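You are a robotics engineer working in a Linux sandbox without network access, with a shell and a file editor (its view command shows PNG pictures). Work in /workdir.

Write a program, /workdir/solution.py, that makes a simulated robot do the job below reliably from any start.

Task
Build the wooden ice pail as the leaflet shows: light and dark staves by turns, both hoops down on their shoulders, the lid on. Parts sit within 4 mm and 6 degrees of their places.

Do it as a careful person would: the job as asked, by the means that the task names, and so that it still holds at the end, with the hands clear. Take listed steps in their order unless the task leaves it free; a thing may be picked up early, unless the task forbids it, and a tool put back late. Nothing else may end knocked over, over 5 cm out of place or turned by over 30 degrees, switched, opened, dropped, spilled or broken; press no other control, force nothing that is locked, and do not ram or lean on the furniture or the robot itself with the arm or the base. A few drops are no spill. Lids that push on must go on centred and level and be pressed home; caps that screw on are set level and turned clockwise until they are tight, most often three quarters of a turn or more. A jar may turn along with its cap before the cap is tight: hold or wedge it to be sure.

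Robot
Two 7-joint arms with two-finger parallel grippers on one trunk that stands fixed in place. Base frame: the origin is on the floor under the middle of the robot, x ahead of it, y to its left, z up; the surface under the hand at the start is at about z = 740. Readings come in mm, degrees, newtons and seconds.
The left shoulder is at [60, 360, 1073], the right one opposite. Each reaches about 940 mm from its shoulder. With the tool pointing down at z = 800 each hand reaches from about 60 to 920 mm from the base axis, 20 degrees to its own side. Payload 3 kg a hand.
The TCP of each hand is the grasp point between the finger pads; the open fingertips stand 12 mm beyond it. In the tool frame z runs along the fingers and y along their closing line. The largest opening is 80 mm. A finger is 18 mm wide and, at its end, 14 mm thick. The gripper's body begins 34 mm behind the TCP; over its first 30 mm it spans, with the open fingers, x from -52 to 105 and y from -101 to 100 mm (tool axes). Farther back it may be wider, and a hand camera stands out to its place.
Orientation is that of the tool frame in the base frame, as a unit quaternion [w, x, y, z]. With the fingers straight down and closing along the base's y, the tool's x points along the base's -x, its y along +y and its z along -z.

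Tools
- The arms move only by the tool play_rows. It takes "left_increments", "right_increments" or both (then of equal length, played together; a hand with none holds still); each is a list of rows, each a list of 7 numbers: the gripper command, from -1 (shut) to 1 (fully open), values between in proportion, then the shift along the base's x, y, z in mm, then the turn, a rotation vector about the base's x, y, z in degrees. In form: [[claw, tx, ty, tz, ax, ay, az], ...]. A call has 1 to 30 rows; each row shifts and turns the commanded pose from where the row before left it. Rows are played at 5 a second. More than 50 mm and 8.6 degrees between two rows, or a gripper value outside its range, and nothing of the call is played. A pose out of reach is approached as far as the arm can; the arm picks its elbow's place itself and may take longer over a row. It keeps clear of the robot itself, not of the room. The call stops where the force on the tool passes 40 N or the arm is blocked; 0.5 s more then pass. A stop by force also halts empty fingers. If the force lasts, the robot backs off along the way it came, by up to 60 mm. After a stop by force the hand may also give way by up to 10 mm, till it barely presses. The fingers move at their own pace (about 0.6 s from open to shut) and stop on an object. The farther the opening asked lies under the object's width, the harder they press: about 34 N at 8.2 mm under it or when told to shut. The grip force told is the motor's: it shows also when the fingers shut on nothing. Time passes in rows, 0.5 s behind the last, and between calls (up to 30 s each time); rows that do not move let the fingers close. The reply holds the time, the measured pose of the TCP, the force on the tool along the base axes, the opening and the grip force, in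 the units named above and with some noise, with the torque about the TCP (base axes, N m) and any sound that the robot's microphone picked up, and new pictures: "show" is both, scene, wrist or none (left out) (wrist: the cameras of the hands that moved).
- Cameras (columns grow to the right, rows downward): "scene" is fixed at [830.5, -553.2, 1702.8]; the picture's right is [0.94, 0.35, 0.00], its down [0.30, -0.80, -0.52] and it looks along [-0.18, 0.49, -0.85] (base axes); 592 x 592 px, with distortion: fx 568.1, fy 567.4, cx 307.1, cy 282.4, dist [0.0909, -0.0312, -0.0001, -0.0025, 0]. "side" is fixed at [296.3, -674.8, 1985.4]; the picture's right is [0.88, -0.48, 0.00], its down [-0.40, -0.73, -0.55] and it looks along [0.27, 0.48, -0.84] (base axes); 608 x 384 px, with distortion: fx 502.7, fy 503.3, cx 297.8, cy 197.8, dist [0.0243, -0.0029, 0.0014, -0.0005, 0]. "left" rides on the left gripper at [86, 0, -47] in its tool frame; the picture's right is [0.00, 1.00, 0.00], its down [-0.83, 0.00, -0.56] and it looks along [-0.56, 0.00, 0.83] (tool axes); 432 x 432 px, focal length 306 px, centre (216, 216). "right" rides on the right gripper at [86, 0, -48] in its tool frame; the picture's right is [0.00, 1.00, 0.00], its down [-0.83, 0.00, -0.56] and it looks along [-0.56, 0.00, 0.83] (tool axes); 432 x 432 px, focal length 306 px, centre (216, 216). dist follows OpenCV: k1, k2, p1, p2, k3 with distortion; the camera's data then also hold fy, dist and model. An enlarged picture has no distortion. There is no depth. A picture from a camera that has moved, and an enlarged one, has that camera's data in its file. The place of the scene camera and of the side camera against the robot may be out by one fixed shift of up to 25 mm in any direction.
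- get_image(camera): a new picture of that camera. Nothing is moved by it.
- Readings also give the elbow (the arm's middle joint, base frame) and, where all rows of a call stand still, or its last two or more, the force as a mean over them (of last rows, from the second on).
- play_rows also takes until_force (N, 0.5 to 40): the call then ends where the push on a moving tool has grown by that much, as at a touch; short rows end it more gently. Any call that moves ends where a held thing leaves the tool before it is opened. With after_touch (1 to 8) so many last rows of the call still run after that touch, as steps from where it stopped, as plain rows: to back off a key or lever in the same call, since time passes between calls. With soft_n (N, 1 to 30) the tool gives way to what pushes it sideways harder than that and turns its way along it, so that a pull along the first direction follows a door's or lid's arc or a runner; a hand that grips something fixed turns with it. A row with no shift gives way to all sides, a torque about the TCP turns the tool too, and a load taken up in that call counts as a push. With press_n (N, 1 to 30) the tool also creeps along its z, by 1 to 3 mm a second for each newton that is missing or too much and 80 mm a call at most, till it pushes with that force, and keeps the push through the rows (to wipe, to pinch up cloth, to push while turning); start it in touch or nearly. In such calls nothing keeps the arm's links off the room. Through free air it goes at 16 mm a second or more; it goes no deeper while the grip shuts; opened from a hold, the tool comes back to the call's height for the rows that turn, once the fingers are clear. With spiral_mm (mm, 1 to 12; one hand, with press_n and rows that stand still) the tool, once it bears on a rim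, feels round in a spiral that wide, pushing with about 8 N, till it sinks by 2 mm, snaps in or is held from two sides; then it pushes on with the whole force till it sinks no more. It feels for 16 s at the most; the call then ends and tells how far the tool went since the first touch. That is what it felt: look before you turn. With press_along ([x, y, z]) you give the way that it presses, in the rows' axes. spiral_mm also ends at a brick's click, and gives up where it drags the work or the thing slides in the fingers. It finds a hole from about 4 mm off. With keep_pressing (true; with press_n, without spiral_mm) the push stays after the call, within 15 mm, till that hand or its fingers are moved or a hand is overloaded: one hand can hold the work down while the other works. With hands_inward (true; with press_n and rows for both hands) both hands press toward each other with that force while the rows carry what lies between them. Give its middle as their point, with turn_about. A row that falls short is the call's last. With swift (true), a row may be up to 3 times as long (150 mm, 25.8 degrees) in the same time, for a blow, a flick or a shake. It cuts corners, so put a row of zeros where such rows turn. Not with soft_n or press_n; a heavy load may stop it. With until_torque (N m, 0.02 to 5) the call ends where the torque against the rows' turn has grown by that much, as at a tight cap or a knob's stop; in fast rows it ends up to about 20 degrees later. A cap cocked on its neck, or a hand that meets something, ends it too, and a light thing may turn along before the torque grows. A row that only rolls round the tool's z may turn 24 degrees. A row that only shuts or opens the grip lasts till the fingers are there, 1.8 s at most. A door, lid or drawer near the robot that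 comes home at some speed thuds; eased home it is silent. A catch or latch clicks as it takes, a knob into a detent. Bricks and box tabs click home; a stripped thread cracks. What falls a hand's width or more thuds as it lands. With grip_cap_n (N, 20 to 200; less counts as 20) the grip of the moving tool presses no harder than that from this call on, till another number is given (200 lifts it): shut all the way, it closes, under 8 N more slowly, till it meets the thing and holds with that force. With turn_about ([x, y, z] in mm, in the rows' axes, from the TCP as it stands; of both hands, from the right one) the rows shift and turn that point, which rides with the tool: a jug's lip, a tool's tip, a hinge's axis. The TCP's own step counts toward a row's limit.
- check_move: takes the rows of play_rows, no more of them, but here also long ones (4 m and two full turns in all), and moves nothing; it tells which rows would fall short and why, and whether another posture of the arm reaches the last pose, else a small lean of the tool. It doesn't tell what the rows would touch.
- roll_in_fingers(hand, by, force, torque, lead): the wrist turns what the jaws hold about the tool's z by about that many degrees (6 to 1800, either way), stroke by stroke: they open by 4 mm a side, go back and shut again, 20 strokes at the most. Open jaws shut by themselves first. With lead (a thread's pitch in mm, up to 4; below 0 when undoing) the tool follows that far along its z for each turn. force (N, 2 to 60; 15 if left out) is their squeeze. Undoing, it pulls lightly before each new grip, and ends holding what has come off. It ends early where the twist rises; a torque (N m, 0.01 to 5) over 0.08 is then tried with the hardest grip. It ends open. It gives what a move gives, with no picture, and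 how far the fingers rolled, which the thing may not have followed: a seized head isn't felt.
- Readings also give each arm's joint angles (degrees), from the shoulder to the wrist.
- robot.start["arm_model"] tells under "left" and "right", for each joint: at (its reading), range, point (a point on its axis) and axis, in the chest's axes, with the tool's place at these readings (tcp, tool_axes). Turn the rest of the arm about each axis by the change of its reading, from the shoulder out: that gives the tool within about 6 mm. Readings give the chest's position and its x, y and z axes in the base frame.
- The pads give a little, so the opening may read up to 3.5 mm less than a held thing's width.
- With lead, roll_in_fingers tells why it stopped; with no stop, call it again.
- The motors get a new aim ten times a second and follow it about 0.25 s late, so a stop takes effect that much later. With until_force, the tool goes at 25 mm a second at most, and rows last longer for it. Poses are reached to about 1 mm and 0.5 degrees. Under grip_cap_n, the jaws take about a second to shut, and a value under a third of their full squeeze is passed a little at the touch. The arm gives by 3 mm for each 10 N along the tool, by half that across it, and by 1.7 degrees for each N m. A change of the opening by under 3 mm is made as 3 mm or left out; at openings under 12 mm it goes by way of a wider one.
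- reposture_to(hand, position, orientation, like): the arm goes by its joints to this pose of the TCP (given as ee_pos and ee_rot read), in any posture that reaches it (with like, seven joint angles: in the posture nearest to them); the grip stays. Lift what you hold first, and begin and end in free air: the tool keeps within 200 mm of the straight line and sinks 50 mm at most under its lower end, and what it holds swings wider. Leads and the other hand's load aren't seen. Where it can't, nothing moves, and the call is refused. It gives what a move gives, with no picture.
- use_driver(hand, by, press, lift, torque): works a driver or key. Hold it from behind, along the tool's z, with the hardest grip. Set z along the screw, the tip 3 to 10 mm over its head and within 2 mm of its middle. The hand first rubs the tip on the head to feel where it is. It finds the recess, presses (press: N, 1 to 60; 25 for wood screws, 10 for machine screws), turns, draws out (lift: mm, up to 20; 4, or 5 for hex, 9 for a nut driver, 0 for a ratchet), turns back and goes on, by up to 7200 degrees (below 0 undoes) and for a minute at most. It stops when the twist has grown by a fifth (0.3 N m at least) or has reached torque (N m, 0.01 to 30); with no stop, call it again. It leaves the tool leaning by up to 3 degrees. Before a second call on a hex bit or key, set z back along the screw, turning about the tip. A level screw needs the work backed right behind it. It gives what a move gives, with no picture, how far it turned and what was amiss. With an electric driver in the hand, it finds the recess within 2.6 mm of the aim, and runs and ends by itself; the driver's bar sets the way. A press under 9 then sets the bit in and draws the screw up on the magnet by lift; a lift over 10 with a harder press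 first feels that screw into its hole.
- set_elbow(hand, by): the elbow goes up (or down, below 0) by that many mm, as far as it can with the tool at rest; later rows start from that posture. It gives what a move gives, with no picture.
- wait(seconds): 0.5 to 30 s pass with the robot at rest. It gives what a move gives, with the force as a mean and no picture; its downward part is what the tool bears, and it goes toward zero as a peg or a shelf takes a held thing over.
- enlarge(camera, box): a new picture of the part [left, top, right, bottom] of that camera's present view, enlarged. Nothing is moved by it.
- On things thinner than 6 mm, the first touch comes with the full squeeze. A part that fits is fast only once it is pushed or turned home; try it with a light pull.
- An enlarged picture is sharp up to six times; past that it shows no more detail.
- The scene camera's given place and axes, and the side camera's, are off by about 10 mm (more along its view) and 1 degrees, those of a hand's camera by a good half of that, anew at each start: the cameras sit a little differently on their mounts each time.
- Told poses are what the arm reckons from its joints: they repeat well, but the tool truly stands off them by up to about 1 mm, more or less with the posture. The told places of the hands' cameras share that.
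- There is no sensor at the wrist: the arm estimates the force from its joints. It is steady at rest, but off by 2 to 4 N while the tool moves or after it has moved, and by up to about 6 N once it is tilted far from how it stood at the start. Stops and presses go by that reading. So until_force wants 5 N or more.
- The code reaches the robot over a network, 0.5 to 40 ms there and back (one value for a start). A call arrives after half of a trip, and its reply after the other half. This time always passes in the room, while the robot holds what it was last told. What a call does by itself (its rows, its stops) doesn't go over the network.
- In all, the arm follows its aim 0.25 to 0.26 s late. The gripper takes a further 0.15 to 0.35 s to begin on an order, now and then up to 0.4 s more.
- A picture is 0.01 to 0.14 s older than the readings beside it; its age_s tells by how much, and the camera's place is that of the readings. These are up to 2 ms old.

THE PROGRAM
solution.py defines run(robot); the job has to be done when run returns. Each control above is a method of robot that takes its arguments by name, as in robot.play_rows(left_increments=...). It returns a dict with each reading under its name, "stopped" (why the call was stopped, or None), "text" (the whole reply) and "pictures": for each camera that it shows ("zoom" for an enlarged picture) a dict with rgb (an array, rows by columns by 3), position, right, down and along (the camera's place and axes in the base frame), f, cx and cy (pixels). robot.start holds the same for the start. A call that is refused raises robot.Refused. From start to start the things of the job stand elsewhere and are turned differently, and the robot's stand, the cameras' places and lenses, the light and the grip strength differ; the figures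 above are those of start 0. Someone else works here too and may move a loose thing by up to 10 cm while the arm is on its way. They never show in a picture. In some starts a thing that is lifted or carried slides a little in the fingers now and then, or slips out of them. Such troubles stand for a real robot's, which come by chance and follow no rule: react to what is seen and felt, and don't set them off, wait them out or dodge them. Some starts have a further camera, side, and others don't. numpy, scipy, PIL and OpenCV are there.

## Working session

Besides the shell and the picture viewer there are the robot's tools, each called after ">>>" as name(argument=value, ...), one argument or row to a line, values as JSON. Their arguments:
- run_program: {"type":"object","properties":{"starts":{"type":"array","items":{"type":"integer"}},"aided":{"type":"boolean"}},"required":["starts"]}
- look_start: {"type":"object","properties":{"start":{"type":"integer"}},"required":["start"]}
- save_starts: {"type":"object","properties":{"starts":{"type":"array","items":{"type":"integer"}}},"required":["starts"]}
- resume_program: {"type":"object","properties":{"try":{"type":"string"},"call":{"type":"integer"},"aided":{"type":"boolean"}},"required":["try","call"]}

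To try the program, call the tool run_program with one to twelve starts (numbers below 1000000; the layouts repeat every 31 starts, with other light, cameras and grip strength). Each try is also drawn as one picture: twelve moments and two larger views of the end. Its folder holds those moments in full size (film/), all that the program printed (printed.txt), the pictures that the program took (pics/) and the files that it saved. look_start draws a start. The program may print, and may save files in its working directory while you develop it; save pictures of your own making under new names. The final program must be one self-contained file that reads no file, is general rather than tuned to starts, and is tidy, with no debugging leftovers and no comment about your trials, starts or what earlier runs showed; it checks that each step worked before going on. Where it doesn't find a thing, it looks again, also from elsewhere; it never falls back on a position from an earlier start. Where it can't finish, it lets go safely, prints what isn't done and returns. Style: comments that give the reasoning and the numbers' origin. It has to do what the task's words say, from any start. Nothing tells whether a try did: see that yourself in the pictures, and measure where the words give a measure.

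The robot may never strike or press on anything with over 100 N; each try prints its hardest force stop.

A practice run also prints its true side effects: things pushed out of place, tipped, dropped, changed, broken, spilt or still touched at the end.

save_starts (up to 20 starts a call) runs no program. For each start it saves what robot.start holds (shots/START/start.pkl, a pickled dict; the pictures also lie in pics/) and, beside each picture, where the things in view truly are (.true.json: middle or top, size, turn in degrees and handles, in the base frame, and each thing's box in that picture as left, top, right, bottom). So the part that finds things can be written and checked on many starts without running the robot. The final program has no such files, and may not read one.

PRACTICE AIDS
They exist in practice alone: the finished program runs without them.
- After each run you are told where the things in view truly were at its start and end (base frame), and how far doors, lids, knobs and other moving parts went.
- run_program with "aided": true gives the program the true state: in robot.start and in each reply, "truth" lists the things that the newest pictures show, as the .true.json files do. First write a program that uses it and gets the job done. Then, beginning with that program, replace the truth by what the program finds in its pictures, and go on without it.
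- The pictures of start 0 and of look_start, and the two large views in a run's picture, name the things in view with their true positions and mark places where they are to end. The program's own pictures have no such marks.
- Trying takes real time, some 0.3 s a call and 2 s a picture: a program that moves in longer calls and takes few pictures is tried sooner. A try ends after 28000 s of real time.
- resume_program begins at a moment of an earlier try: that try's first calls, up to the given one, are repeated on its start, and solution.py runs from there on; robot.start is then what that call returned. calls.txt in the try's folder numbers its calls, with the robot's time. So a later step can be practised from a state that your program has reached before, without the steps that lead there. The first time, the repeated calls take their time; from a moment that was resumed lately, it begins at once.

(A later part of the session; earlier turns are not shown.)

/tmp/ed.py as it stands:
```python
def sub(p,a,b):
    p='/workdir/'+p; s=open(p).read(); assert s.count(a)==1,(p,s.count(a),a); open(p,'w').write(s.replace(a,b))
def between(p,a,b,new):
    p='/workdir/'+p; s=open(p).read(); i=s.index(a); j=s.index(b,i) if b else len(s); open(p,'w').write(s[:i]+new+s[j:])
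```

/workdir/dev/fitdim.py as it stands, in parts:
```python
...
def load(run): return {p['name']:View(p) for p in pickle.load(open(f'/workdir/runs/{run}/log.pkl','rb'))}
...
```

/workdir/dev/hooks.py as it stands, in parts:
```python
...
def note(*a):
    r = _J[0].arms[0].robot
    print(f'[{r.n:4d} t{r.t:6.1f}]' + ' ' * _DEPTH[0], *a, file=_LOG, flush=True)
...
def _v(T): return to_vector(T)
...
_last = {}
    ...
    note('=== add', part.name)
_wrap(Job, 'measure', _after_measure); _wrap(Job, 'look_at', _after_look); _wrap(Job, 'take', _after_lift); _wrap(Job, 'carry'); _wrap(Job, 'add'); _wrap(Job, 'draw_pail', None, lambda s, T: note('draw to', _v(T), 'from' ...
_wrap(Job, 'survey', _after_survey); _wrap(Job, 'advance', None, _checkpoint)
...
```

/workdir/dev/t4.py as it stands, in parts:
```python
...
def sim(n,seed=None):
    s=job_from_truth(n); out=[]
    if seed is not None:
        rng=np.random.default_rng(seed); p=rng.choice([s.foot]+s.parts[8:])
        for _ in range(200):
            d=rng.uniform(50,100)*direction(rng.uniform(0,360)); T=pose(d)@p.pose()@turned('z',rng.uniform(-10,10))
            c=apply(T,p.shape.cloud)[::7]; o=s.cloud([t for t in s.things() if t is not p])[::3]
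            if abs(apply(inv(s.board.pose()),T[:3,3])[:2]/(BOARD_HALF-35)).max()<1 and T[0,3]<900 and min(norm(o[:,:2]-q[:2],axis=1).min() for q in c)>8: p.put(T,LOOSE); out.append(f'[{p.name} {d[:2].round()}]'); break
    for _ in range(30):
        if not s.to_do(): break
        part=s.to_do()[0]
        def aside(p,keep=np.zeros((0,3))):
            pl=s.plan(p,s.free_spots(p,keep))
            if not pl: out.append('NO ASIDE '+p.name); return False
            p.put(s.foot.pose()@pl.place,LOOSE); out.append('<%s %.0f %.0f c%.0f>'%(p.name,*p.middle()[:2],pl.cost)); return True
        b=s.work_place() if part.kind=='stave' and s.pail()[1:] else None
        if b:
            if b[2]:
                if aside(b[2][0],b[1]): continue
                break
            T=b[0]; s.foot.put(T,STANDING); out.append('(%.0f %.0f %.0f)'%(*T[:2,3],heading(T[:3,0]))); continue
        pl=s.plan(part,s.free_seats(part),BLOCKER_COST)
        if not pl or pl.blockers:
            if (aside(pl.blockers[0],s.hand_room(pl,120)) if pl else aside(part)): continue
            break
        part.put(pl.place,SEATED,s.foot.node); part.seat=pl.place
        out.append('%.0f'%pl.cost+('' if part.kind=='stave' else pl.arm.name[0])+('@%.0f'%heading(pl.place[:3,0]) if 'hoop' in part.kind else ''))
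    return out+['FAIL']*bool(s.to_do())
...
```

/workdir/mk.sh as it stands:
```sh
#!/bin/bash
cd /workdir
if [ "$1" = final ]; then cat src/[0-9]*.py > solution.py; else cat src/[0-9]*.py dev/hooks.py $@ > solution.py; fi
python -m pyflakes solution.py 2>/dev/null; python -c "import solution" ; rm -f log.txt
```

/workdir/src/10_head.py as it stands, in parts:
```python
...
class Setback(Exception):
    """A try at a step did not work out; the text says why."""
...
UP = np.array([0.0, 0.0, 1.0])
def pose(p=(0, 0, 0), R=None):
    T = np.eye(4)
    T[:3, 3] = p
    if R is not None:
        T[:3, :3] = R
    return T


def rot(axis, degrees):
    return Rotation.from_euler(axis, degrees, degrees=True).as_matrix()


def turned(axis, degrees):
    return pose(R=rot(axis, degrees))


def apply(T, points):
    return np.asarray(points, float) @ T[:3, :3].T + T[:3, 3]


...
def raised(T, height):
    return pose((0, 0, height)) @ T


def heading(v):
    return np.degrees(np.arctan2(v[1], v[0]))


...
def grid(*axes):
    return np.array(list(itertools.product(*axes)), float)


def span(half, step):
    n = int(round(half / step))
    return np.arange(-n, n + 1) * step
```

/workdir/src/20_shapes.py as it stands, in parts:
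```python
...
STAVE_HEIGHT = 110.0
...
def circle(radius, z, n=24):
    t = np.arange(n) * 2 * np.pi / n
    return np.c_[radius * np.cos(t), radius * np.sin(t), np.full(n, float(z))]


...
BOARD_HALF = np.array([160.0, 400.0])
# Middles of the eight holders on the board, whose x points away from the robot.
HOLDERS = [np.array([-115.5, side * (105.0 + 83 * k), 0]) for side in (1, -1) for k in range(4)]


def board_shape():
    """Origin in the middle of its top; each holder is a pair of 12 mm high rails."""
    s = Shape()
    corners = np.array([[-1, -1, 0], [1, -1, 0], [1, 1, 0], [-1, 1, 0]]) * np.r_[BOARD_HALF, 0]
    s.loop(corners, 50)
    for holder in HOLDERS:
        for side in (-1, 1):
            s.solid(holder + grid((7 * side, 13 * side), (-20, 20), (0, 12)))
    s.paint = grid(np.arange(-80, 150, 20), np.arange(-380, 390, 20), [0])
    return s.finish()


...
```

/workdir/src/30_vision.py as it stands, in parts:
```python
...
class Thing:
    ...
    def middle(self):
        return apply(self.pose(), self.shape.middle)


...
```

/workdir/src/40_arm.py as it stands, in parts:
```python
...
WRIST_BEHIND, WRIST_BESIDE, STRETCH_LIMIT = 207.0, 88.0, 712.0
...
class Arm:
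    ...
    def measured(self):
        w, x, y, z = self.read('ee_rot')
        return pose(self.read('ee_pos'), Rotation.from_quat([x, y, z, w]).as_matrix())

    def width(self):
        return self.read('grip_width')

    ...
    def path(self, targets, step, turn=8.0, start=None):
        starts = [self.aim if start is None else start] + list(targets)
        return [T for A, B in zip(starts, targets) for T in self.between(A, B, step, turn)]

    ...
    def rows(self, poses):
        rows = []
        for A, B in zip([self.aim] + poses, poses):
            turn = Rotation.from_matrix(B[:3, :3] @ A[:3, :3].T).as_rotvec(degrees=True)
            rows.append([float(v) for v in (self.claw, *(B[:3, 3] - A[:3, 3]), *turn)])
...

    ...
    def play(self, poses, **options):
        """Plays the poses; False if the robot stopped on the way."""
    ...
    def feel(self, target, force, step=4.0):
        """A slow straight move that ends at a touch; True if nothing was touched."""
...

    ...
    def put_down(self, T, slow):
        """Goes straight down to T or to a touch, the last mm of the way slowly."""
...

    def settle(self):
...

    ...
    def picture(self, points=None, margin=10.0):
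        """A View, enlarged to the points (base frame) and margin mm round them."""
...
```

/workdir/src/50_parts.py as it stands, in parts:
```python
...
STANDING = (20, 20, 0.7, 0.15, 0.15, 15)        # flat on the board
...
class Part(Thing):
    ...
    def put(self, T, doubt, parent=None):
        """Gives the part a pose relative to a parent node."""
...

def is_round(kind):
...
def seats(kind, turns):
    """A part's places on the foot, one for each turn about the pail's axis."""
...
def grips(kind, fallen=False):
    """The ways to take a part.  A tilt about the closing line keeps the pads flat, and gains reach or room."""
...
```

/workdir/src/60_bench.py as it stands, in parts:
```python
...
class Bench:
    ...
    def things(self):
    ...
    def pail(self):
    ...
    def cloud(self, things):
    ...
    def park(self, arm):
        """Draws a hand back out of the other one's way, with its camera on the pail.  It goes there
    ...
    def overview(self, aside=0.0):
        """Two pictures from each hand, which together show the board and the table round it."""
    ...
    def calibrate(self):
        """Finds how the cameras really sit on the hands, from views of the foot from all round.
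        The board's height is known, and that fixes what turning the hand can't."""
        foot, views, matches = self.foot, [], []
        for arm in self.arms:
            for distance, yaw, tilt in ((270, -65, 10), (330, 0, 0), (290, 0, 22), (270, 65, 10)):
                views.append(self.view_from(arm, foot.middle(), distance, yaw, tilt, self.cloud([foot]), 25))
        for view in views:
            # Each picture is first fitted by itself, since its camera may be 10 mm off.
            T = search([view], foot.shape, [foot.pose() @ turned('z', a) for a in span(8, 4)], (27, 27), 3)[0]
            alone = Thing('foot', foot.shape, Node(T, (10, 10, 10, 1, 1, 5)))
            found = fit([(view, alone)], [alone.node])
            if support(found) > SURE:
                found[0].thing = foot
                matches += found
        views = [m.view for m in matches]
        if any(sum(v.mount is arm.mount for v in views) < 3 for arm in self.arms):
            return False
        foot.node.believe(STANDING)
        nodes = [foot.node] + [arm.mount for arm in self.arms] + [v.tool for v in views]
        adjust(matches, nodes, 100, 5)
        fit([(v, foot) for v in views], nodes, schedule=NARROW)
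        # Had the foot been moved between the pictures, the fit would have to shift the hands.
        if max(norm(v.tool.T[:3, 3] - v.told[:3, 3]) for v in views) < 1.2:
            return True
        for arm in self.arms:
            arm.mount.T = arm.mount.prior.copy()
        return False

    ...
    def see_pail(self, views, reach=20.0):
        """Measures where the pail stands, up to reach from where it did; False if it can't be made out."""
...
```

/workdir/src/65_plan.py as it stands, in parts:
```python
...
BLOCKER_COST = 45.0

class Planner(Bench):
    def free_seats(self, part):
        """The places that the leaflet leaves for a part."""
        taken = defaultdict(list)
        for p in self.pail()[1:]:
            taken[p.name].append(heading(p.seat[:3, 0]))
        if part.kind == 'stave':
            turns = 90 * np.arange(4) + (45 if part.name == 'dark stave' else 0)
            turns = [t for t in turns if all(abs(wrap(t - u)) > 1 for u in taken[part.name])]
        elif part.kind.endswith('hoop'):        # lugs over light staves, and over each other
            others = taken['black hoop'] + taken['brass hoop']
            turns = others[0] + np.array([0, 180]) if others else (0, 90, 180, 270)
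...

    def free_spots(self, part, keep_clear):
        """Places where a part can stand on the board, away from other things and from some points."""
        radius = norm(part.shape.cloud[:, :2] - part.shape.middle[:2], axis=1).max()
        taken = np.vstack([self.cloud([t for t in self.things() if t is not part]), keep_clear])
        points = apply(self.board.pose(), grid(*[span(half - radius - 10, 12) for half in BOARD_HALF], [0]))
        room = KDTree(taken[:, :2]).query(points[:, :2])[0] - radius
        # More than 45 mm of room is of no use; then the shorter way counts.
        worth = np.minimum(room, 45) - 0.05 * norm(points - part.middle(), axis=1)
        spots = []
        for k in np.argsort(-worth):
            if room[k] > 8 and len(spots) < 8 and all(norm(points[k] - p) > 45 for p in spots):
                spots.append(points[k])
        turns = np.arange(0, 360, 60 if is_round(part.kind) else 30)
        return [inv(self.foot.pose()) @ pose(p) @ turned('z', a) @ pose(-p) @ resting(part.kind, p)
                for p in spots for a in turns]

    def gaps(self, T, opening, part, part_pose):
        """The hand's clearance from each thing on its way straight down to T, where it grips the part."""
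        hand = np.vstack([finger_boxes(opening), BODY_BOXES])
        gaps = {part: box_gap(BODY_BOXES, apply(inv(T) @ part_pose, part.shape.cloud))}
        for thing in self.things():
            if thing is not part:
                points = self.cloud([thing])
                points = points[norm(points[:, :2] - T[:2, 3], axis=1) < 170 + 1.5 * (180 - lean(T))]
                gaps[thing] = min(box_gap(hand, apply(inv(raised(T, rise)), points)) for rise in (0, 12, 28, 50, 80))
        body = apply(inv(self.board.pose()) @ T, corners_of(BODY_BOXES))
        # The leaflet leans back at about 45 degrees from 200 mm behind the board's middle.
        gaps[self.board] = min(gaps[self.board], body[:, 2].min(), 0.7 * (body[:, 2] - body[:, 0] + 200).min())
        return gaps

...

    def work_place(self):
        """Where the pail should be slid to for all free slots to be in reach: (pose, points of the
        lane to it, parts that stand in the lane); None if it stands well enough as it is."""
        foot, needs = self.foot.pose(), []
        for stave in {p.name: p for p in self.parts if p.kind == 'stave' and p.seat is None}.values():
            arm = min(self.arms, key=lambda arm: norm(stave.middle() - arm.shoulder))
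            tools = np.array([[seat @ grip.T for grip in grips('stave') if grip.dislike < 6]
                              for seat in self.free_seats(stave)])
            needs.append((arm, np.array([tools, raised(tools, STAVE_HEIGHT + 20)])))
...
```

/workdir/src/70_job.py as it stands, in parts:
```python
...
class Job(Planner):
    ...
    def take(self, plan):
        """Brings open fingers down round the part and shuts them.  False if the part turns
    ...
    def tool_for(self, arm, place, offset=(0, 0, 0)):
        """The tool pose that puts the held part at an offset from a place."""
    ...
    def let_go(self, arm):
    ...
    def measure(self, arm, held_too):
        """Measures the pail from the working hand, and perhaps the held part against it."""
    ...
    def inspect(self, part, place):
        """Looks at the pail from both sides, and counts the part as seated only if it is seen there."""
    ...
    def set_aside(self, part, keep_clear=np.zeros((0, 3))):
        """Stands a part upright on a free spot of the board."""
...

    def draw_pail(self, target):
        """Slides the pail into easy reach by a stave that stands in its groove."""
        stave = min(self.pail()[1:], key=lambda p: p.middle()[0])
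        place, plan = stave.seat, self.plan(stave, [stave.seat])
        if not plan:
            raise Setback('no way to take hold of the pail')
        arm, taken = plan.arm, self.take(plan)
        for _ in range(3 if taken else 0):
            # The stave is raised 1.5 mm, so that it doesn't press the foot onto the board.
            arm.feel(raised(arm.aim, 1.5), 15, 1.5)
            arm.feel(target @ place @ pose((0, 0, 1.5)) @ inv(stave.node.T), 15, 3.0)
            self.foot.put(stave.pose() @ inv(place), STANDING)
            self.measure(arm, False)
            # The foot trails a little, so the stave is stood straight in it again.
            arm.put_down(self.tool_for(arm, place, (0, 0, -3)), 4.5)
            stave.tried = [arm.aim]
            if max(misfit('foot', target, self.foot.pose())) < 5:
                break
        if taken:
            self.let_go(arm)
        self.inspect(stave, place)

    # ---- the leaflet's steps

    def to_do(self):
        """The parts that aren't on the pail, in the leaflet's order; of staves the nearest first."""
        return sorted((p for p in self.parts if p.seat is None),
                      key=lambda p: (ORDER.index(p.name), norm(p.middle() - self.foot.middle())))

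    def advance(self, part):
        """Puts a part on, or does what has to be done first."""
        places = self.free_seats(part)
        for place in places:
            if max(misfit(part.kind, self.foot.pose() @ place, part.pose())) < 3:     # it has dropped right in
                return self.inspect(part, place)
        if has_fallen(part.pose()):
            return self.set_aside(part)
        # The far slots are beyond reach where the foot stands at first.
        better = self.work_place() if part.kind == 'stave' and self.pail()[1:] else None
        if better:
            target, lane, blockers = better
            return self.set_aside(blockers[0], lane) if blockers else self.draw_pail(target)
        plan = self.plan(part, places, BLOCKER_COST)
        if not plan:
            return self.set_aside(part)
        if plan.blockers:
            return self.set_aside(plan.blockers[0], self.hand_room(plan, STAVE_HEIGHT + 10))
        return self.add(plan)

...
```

View /workdir/v/a.png

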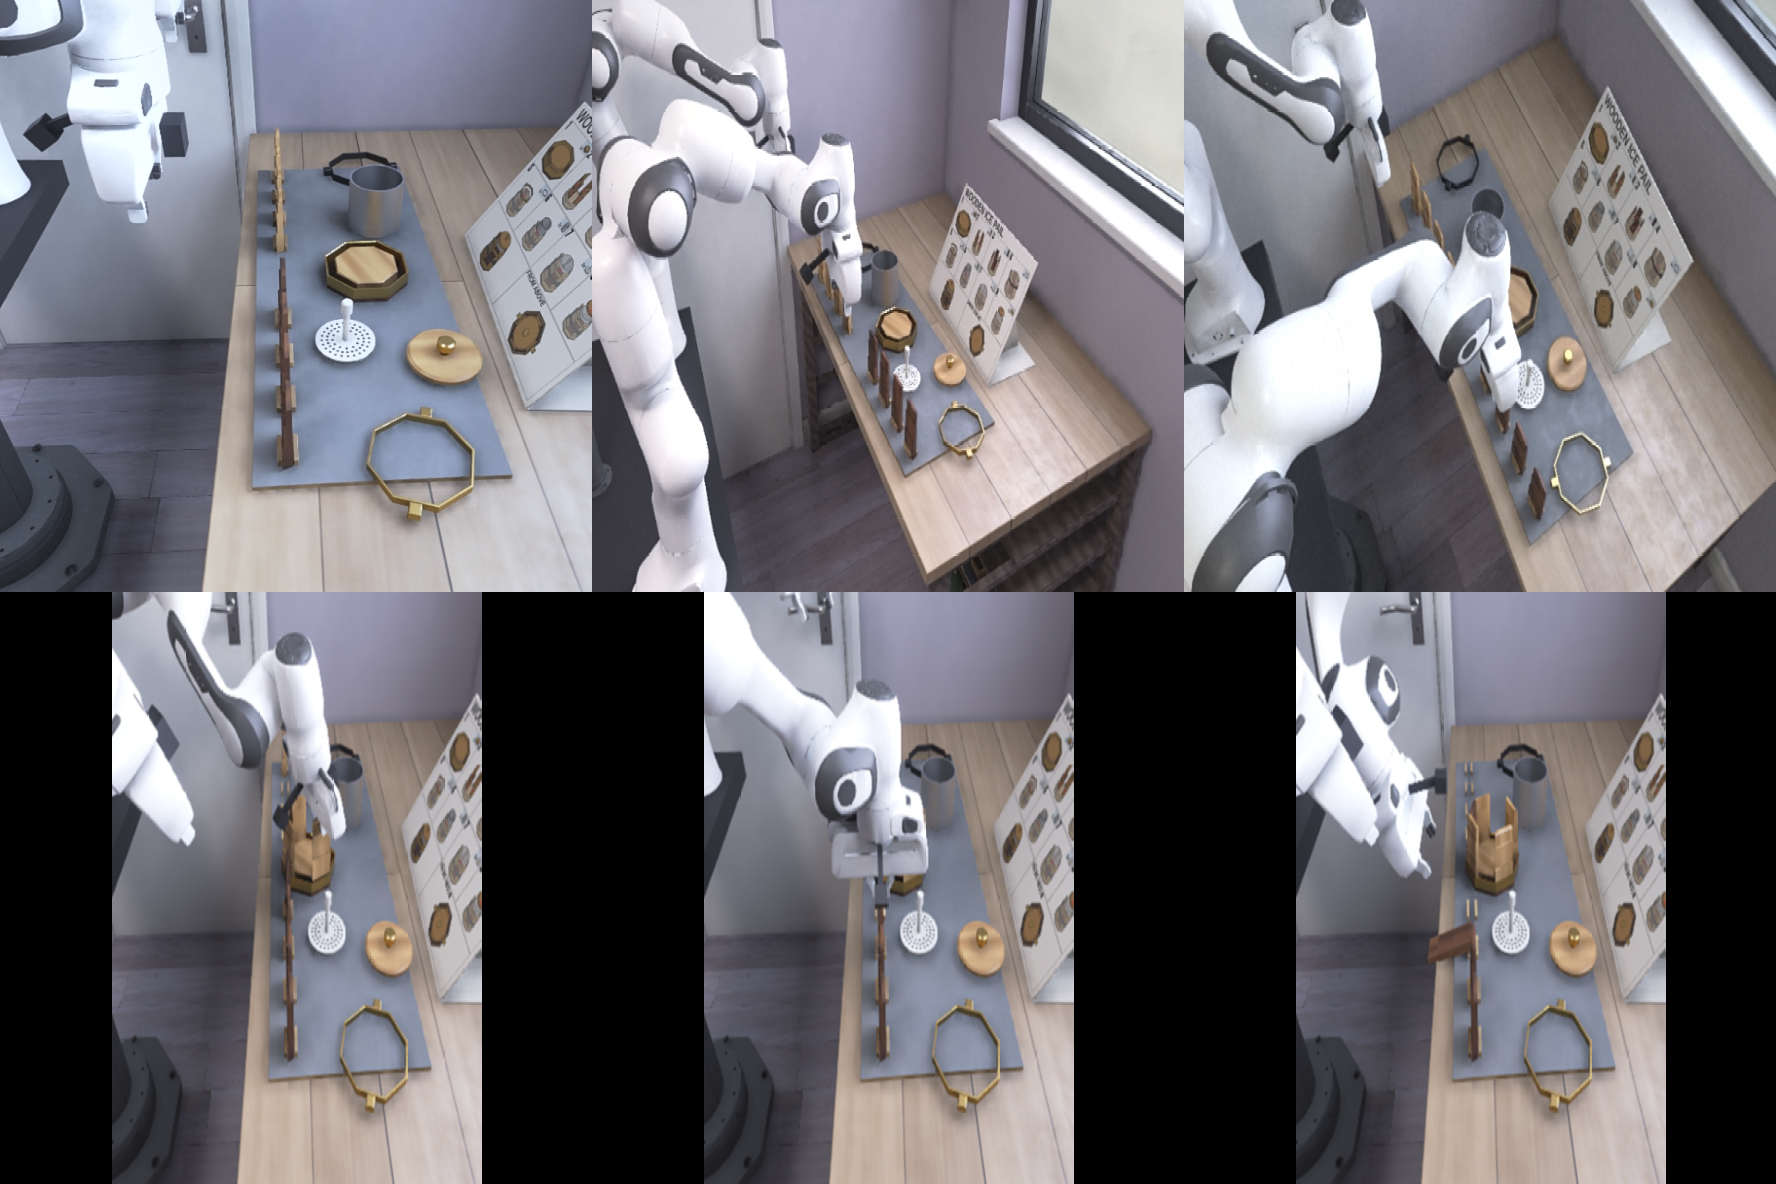

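```bash
cd /workdir && cp -r src /tmp/src_bak2 && python - <<'E'
import sys; sys.path.insert(0,'/tmp')
from ed import *
sub('src/60_bench.py','''for v in views) < 1.2:''','''for v in views) < 3:''')
between('src/65_plan.py','    def work_place(self):',None,'''    def handle_seat(self):
        """The place of the light stave nearest to the robot, by which the pail is drawn."""
        return min(seats('stave', 90 * np.arange(4)), key=lambda seat: (self.foot.pose() @ seat)[0, 3])

    def work_place(self):
        """How the pail should be slid for all free slots to be in reach: (its poses on the way, points
        of the lane, parts that stand in the lane); None if it stands well enough as it is."""
        foot, needs = self.foot.pose(), []
        for stave in {p.name: p for p in self.parts if p.kind == 'stave' and p.seat is None}.values():
            arm = self.arms[stave.name == 'dark stave']         # each kind stands on its own side
            tools = np.array([[seat @ grip.T for grip in grips('stave') if grip.dislike < 6]
                              for seat in self.free_seats(stave)])
            needs.append((arm, np.array([tools, raised(tools, STAVE_HEIGHT + 20)])))

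        def stretch(T):
            return max(arm.stretch(T @ tools).max(0).min(1).max() for arm, tools in needs)

        if stretch(foot) < (STRETCH_LIMIT if self.drawn else 700):
            return None
        # The foot drags with 3 to 4 N.  Pulled along its face, the stave would swivel in the fingers,
        # so the foot is turned till the stave faces the way to go, drawn, and turned again.
        options, outwards = [], self.handle_seat()[:3, 0]
        for first, length, total in grid(span(60, 5), np.arange(0, 201, 8), span(30, 5)):
            A = foot @ turned('z', first)
            B = A @ pose(length * outwards)
            C = B @ turned('z', total - first)
            options.append((max(stretch(C), 686.0) + 0.04 * length + 0.06 * (abs(first) + abs(total - first)), [A, B, C]))
        trees = {t: KDTree(self.cloud([t])[:, :2]) for t in self.things() if t not in self.pail()}
        best = (stretch(foot) - 6, None)        # a smaller gain isn't worth the handling
        for cost, way in sorted(options, key=lambda option: option[0]):
            if cost >= best[0]:
                break
            line = np.linspace(foot[:3, 3], way[-1][:3, 3], 12)
            # The foot's corners reach out 75 mm, and a finger on a stave 87 mm.
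            blockers = [t for t, tree in trees.items()
                        if tree.query(line[:, :2])[0].min() < (80 if t is self.board else 92)]
            cost += sum(np.inf if t.kind in ('board', 'stave') else 12.0 for t in blockers)
            if cost < best[0]:
                best = (cost, (way, np.vstack([p + circle(92, 0) for p in line]), blockers))
        return best[1]
''')
sub('src/65_plan.py','''class Planner(Bench):
''','''class Planner(Bench):
    drawn = False               # whether the pail has been drawn to a better place

''')
between('src/65_plan.py','    def free_spots(self','    def gaps(self','''    def free_spots(self, part, keep_clear):
        """Places where a part can stand on the board, away from other things and from some points."""
        radius = norm(part.shape.cloud[:, :2] - part.shape.middle[:2], axis=1).max()

        def room_at(points, things):
            taken = np.vstack([self.cloud([t for t in things if t is not part]), keep_clear])
            return KDTree(taken[:, :2]).query(points[:, :2])[0] - radius

        points = apply(self.board.pose(), grid(*[span(half - radius - 5, 10) for half in BOARD_HALF], [0]))
        room = room_at(points, self.things())
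        if is_round(part.kind):         # these also stand well on the two rails of an empty holder
            tops = apply(self.board.pose(), HOLDERS + RAIL_HEIGHT * UP)
            points, room = np.vstack([points, tops]), np.r_[room, np.minimum(room_at(tops, self.things()[1:]), 20)]
        # More than 45 mm of room is of no use; then the shorter way counts.
        worth = np.minimum(room, 45) - 0.05 * norm(points - part.middle(), axis=1)
        spots = []
        for k in np.argsort(-worth):
            if room[k] > 8 and len(spots) < 12 and all(norm(points[k] - p) > 45 for p in spots):
                spots.append(points[k])
        turns = np.arange(0, 360, 60 if is_round(part.kind) else 30)
        return [inv(self.foot.pose()) @ pose(p, rot('z', a)) @ pose(part.shape.middle * (-1, -1, 0))
                for p in spots for a in turns]

''')
sub('src/20_shapes.py','''HOLDERS = [np.array([-115.5, side * (105.0 + 83 * k), 0]) for side in (1, -1) for k in range(4)]
''','''HOLDERS = np.array([(-115.5, side * (105.0 + 83 * k), 0) for side in (1, -1) for k in range(4)])
RAIL_HEIGHT = 12.0
''')
sub('src/20_shapes.py','each holder is a pair of 12 mm high rails','each holder is a pair of rails')
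sub('src/20_shapes.py','(-20, 20), (0, 12)))','(-20, 20), (0, RAIL_HEIGHT)))')
between('src/70_job.py','    def draw_pail(self','    # ---- the leaflet','''    def draw_pail(self, stave, way):
        """Slides the pail through some poses by a stave that stands in its groove."""
        place, plan = stave.seat, self.plan(stave, [stave.seat])
        if not plan:
            raise Setback('no way to take hold of the pail')
        arm = plan.arm
        if self.take(plan):
            # The stave is raised 1.5 mm, so that it doesn't press the foot onto the board.
            for T in [self.foot.pose()] + way:
                if not arm.feel(T @ place @ pose((0, 0, 1.5)) @ inv(stave.node.T), 15, 3.0):
                    break
            self.foot.put(stave.pose() @ inv(place), STANDING)
            stave.tried = [arm.aim]
            self.measure(arm, False)
            # The foot trails a little, so the stave is stood straight in it again.
            arm.put_down(self.tool_for(arm, place, (0, 0, -3)), 4.5)
            self.let_go(arm)
            self.drawn = True
        self.inspect(stave, place)

''')
between('src/70_job.py','        # The far slots are beyond reach','        plan = self.plan(part, places, BLOCKER_COST)','''        # The far slots are beyond reach where the foot stands at first.
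        better = self.work_place() if part.kind == 'stave' else None
        if better:
            way, lane, blockers = better
            if blockers:
                return self.set_aside(blockers[0], lane)
            places = [self.handle_seat()]
            for stave in self.pail()[1:]:
                if np.allclose(stave.seat, places[0]):
                    return self.draw_pail(stave, way)
''')
sub('dev/t4.py',"b=s.work_place() if part.kind=='stave' and s.pail()[1:] else None","b=s.work_place() if part.kind=='stave' else None; places=s.free_seats(part)")
sub('dev/t4.py',"""            T=b[0]; s.foot.put(T,STANDING); out.append('(%.0f %.0f %.0f)'%(*T[:2,3],heading(T[:3,0]))); continue
        pl=s.plan(part,s.free_seats(part),BLOCKER_COST)""","""            places=[s.handle_seat()]
            if any(np.allclose(p.seat,places[0]) for p in s.pail()[1:]):
                T=b[0][-1]; out.append('(%.0f>%.0f>%.0f %.0f %.0f)'%(heading(s.foot.pose()[:3,0]),heading(b[0][0][:3,0]),heading(T[:3,0]),*T[:2,3])); s.foot.put(T,STANDING); s.drawn=True; continue
        pl=s.plan(part,places,BLOCKER_COST)""")
sub('dev/hooks.py',"lambda s, T: note('draw to', _v(T), 'from'","lambda s, p, w: note('draw to', _v(w[0])[5], _v(w[-1]), 'from'")
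E
./mk.sh && (python dev/t4.py 0 > /tmp/a0.txt & python dev/t4.py 1 > /tmp/a1.txt; wait); sort -n /tmp/a0.txt /tmp/a1.txt; python -c "
import json;d=json.load(open('/workdir/shots/0/pics/000_scene.true.json'));print(d if isinstance(d,dict) else d[1])" | cut -c1-600
```

```text
0 2 (0>0>15 730 -28) 2 24 27 1 1 14 8 33l@0 9r@180 8l 3r 4r
1 0 (0>15>30 708 55) 1 4 5 0 2 22 10 35l@-90 13r@-90 8l 10r 12r
2 0 (-1>-1>14 729 -18) 2 19 16 1 1 17 10 18l@-90 8r@90 19l 3r 4r
3 0 (-2>-2>23 733 2) 1 16 10 0 1 20 10 34l@0 9r@0 8l 8r 5r
4 9 (-3>-3>12 693 -82) 1 23 15 1 1 2 6 35l@0 9r@180 8l 3r 4r
5 6 (-1>-1>9 695 -70) 2 18 18 1 1 2 6 18l@90 9r@-90 11l 3r 4r
6 11 (0>-5>10 704 -69) 2 22 20 1 1 2 5 20l@90 11r@-90 20l 3r 12r
7 5 (1>1>11 698 -75) 2 23 21 1 1 2 4 19l@-90 10r@90 8l 3r 4r
8 2 (0>0>15 730 -28) 2 22 19 1 1 14 8 20l@90 10r@90 18l 3r 8r
9 0 (-1>-1>29 735 20) 1 15 10 0 2 22 10 34l@180 9r@180 8l 10r 8r
10 1 (5>5>15 730 -12) 2 18 16 1 1 15 10 35l@0 9r@0 8l 3r 8r
11 9 (0>-35>15 718 -41) 2 22 26 1 1 8 7 33l@180 9r@180 8l 3r 4r
12 8 (-5>-0>15 735 -21) 2 24 25 1 1 15 10 <liner 614 -133 c0> 20l@-90 10r@90 8r 3r 4r
13 0 (0>0>15 725 -30) 4 21 17 1 1 13 8 34l@0 10r@180 8l 3r 6r
14 0 (-3>-3>27 722 82) (27>-18>37 707 87) 1 3 3 0 2 28 26 19l@90 25r@-90 8l 10r 24r
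15 <drain plate 714 200 c1> 11 (-1>-1>9 691 -79) 2 20 27 1 1 2 5 <drain plate 863 147 c10> 33l@0 9r@180 8l 18l 5r
16 2 (1>1>16 727 -26) 1 22 25 1 1 13 8 19l@90 10r@90 8l 3r 8r
17 10 (-1>-1>9 692 -80) 2 20 20 1 1 2 5 19l@-90 10r@90 14l 3r 4r
18 2 (0>0>15 730 -28) 2 24 21 1 1 14 8 <liner 625 -133 c1> 21l@-90 10r@90 8r 3r 8r
19 2 (-2>-2>13 720 -47) 1 24 20 1 1 9 9 33l@180 8r@180 8l 3r 4r
20 6 (24>14>14 727 -21) 1 19 16 1 1 14 8 34l@0 10r@180 8l 3r 8r
21 0 (1>1>26 733 10) 1 17 10 0 1 19 10 <liner 613 -98 c1> 20l@90 10r@90 8r 10r 8r
22 19 (31>11>11 718 -41) 2 19 19 1 1 11 9 19l@-90 10r@-90 8l 3r 4r
23 0 (0>15>25 730 15) 1 16 8 0 1 20 10 21l@-90 11r@90 13l 10r 8r
24 0 (3>3>28 730 21) 1 18 8 0 1 18 10 34l@180 9r@-0 8l 10r 9r
25 0 (0>15>30 708 55) 1 4 5 0 2 22 10 20l@-90 11r@90 8l 10r 12r
26 2 (0>0>15 730 -28) 2 22 19 1 1 14 8 18l@-90 9r@90 13l 3r 8r
27 0 (23>18>28 711 47) 1 4 6 0 1 22 10 20l@-90 11r@90 8l 10r 12r
28 <drain plate 750 132 c1> 14 (0>0>15 732 -28) 2 22 12 1 1 15 8 20l@-90 9r@90 20l 10l 4r
29 2 (0>0>15 725 -28) 2 20 16 1 1 13 8 35l@0 12r@0 8l 3r 8r
30 3 (2>7>27 733 16) 1 17 15 0 1 18 10 19l@-90 16r@90 9l 10r 25r
{'time_s': 0.0, 'things': [{'name': 'pail foot', 'centre': [770.0, -28.0, 764.0], 'size': [138.0, 138.0, 30.0], 'yaw': -90.0, 'tilt': 0, 'foot_top_z': [749.0, 779.0], 'box': [344, 277, 425, 354]}, {'name': 'light stave', 'centre': [625.0, 77.0, 804.0], 'size': [53.0, 13.0, 110.0], 'yaw': -90.0, 'tilt': 0, 'foot_top_z': [749.0, 859.0], 'box': [322, 212, 338, 263]}, {'name': 'dark stave', 'centre': [624.0, -133.0, 804.0], 'size': [53.0, 13.0, 110.0], 'yaw': -90.0, 'tilt': 0, 'foot_top_z': [749.0, 859.0], 'box': [281, 301, 299, 351]}, {'name': 'light stave', 'centre': [625.0, 160.0, 804.0], 'size
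```

```bash
cd /workdir && sed -i 's/max(stretch(C), 686.0)/max(stretch(C), 682.0)/' src/65_plan.py && cat > dev/drop.py <<'E'

# ---- deliberate drops (development only)
_rng = np.random.default_rng(int(abs(hash(str(_time.time()))) % 1e9)); _DROP = {}
_play = Arm.play
def _drop_play(self, poses, **o):
    if _DROP.get('arm') is self:
        _DROP['call'] += 1
        if _DROP['call'] == _DROP['at']:
            r = min(int(_DROP['frac'] * len(poses)), len(poses) - 1, 26); poses = poses[:r + 3]; rows = self.rows(poses)
            for row in rows[r:]: row[0] = (self.width() + 8) / 40 - 1
            self.reply = self.robot.play_rows(**{self.name + '_increments': rows}); self.at = self.aim = self.measured()
            self.play([self.aim]) if not _DROP.clear() else 0
            note('DROPPED', self.held.name, 'near', poses[r][:3, 3])
            raise Setback('dropped on purpose')
    return _play(self, poses, **o)
Arm.play = _drop_play
_carry = Job.carry
def _drop_carry(self, arm, T):
    p = arm.held; p.drops = getattr(p, 'drops', 0)
    if _rng.random() < drop_chance(self, p):
        p.drops += 1
        _DROP.update(arm=arm, call=0, at=2 if _rng.random() < LIFT_SHARE else 3, frac=_rng.uniform(0.05, 0.95))
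    try: _carry(self, arm, T)
    finally: _DROP.clear()
Job.carry = _drop_carry
E
cat > dev/drop1.py <<'E'
LIFT_SHARE = 0.35
def drop_chance(s, p): return 0.7 if p.kind == 'stave' else 0
_S = []
def _look_round(self):
    views = self.overview(0)
    for arm in self.arms:
        self.park(arm); arm.settle(); views.append(arm.picture())
    r = self.arms[0].robot
    lost = [p for p in self.parts if getattr(p, 'drops', 0) and p.seat is None]
    self.parts = [p for p in self.parts if p not in lost]
    self.see_pail(views, 130)
    _S.append(dict(pics=[(v.index, v.mount.T.copy()) for v in views], things=[(t.name, t.kind, t.pose().copy(), t.seat) for t in self.things()], lost=[(p.name, p.pose().copy()) for p in lost], truth=list(_TR)))
    _TR.clear(); _last.pop('views', 0)
    pickle.dump(_S, open('drops.pkl', 'wb'))
Job.look_round = _look_round
_TR = []
_pic2 = Arm.picture
def _picture2(self, *a, **k):
    v = _pic2(self, *a, **k); _TR.append(self.robot.truth); del _TR[:-6]; return v
Arm.picture = _picture2
_to_do = Job.to_do
Job.to_do = lambda s: [p for p in _to_do(s) if p.kind == 'stave']
E
./mk.sh dev/drop.py dev/drop1.py
```

```text
(no output)
```

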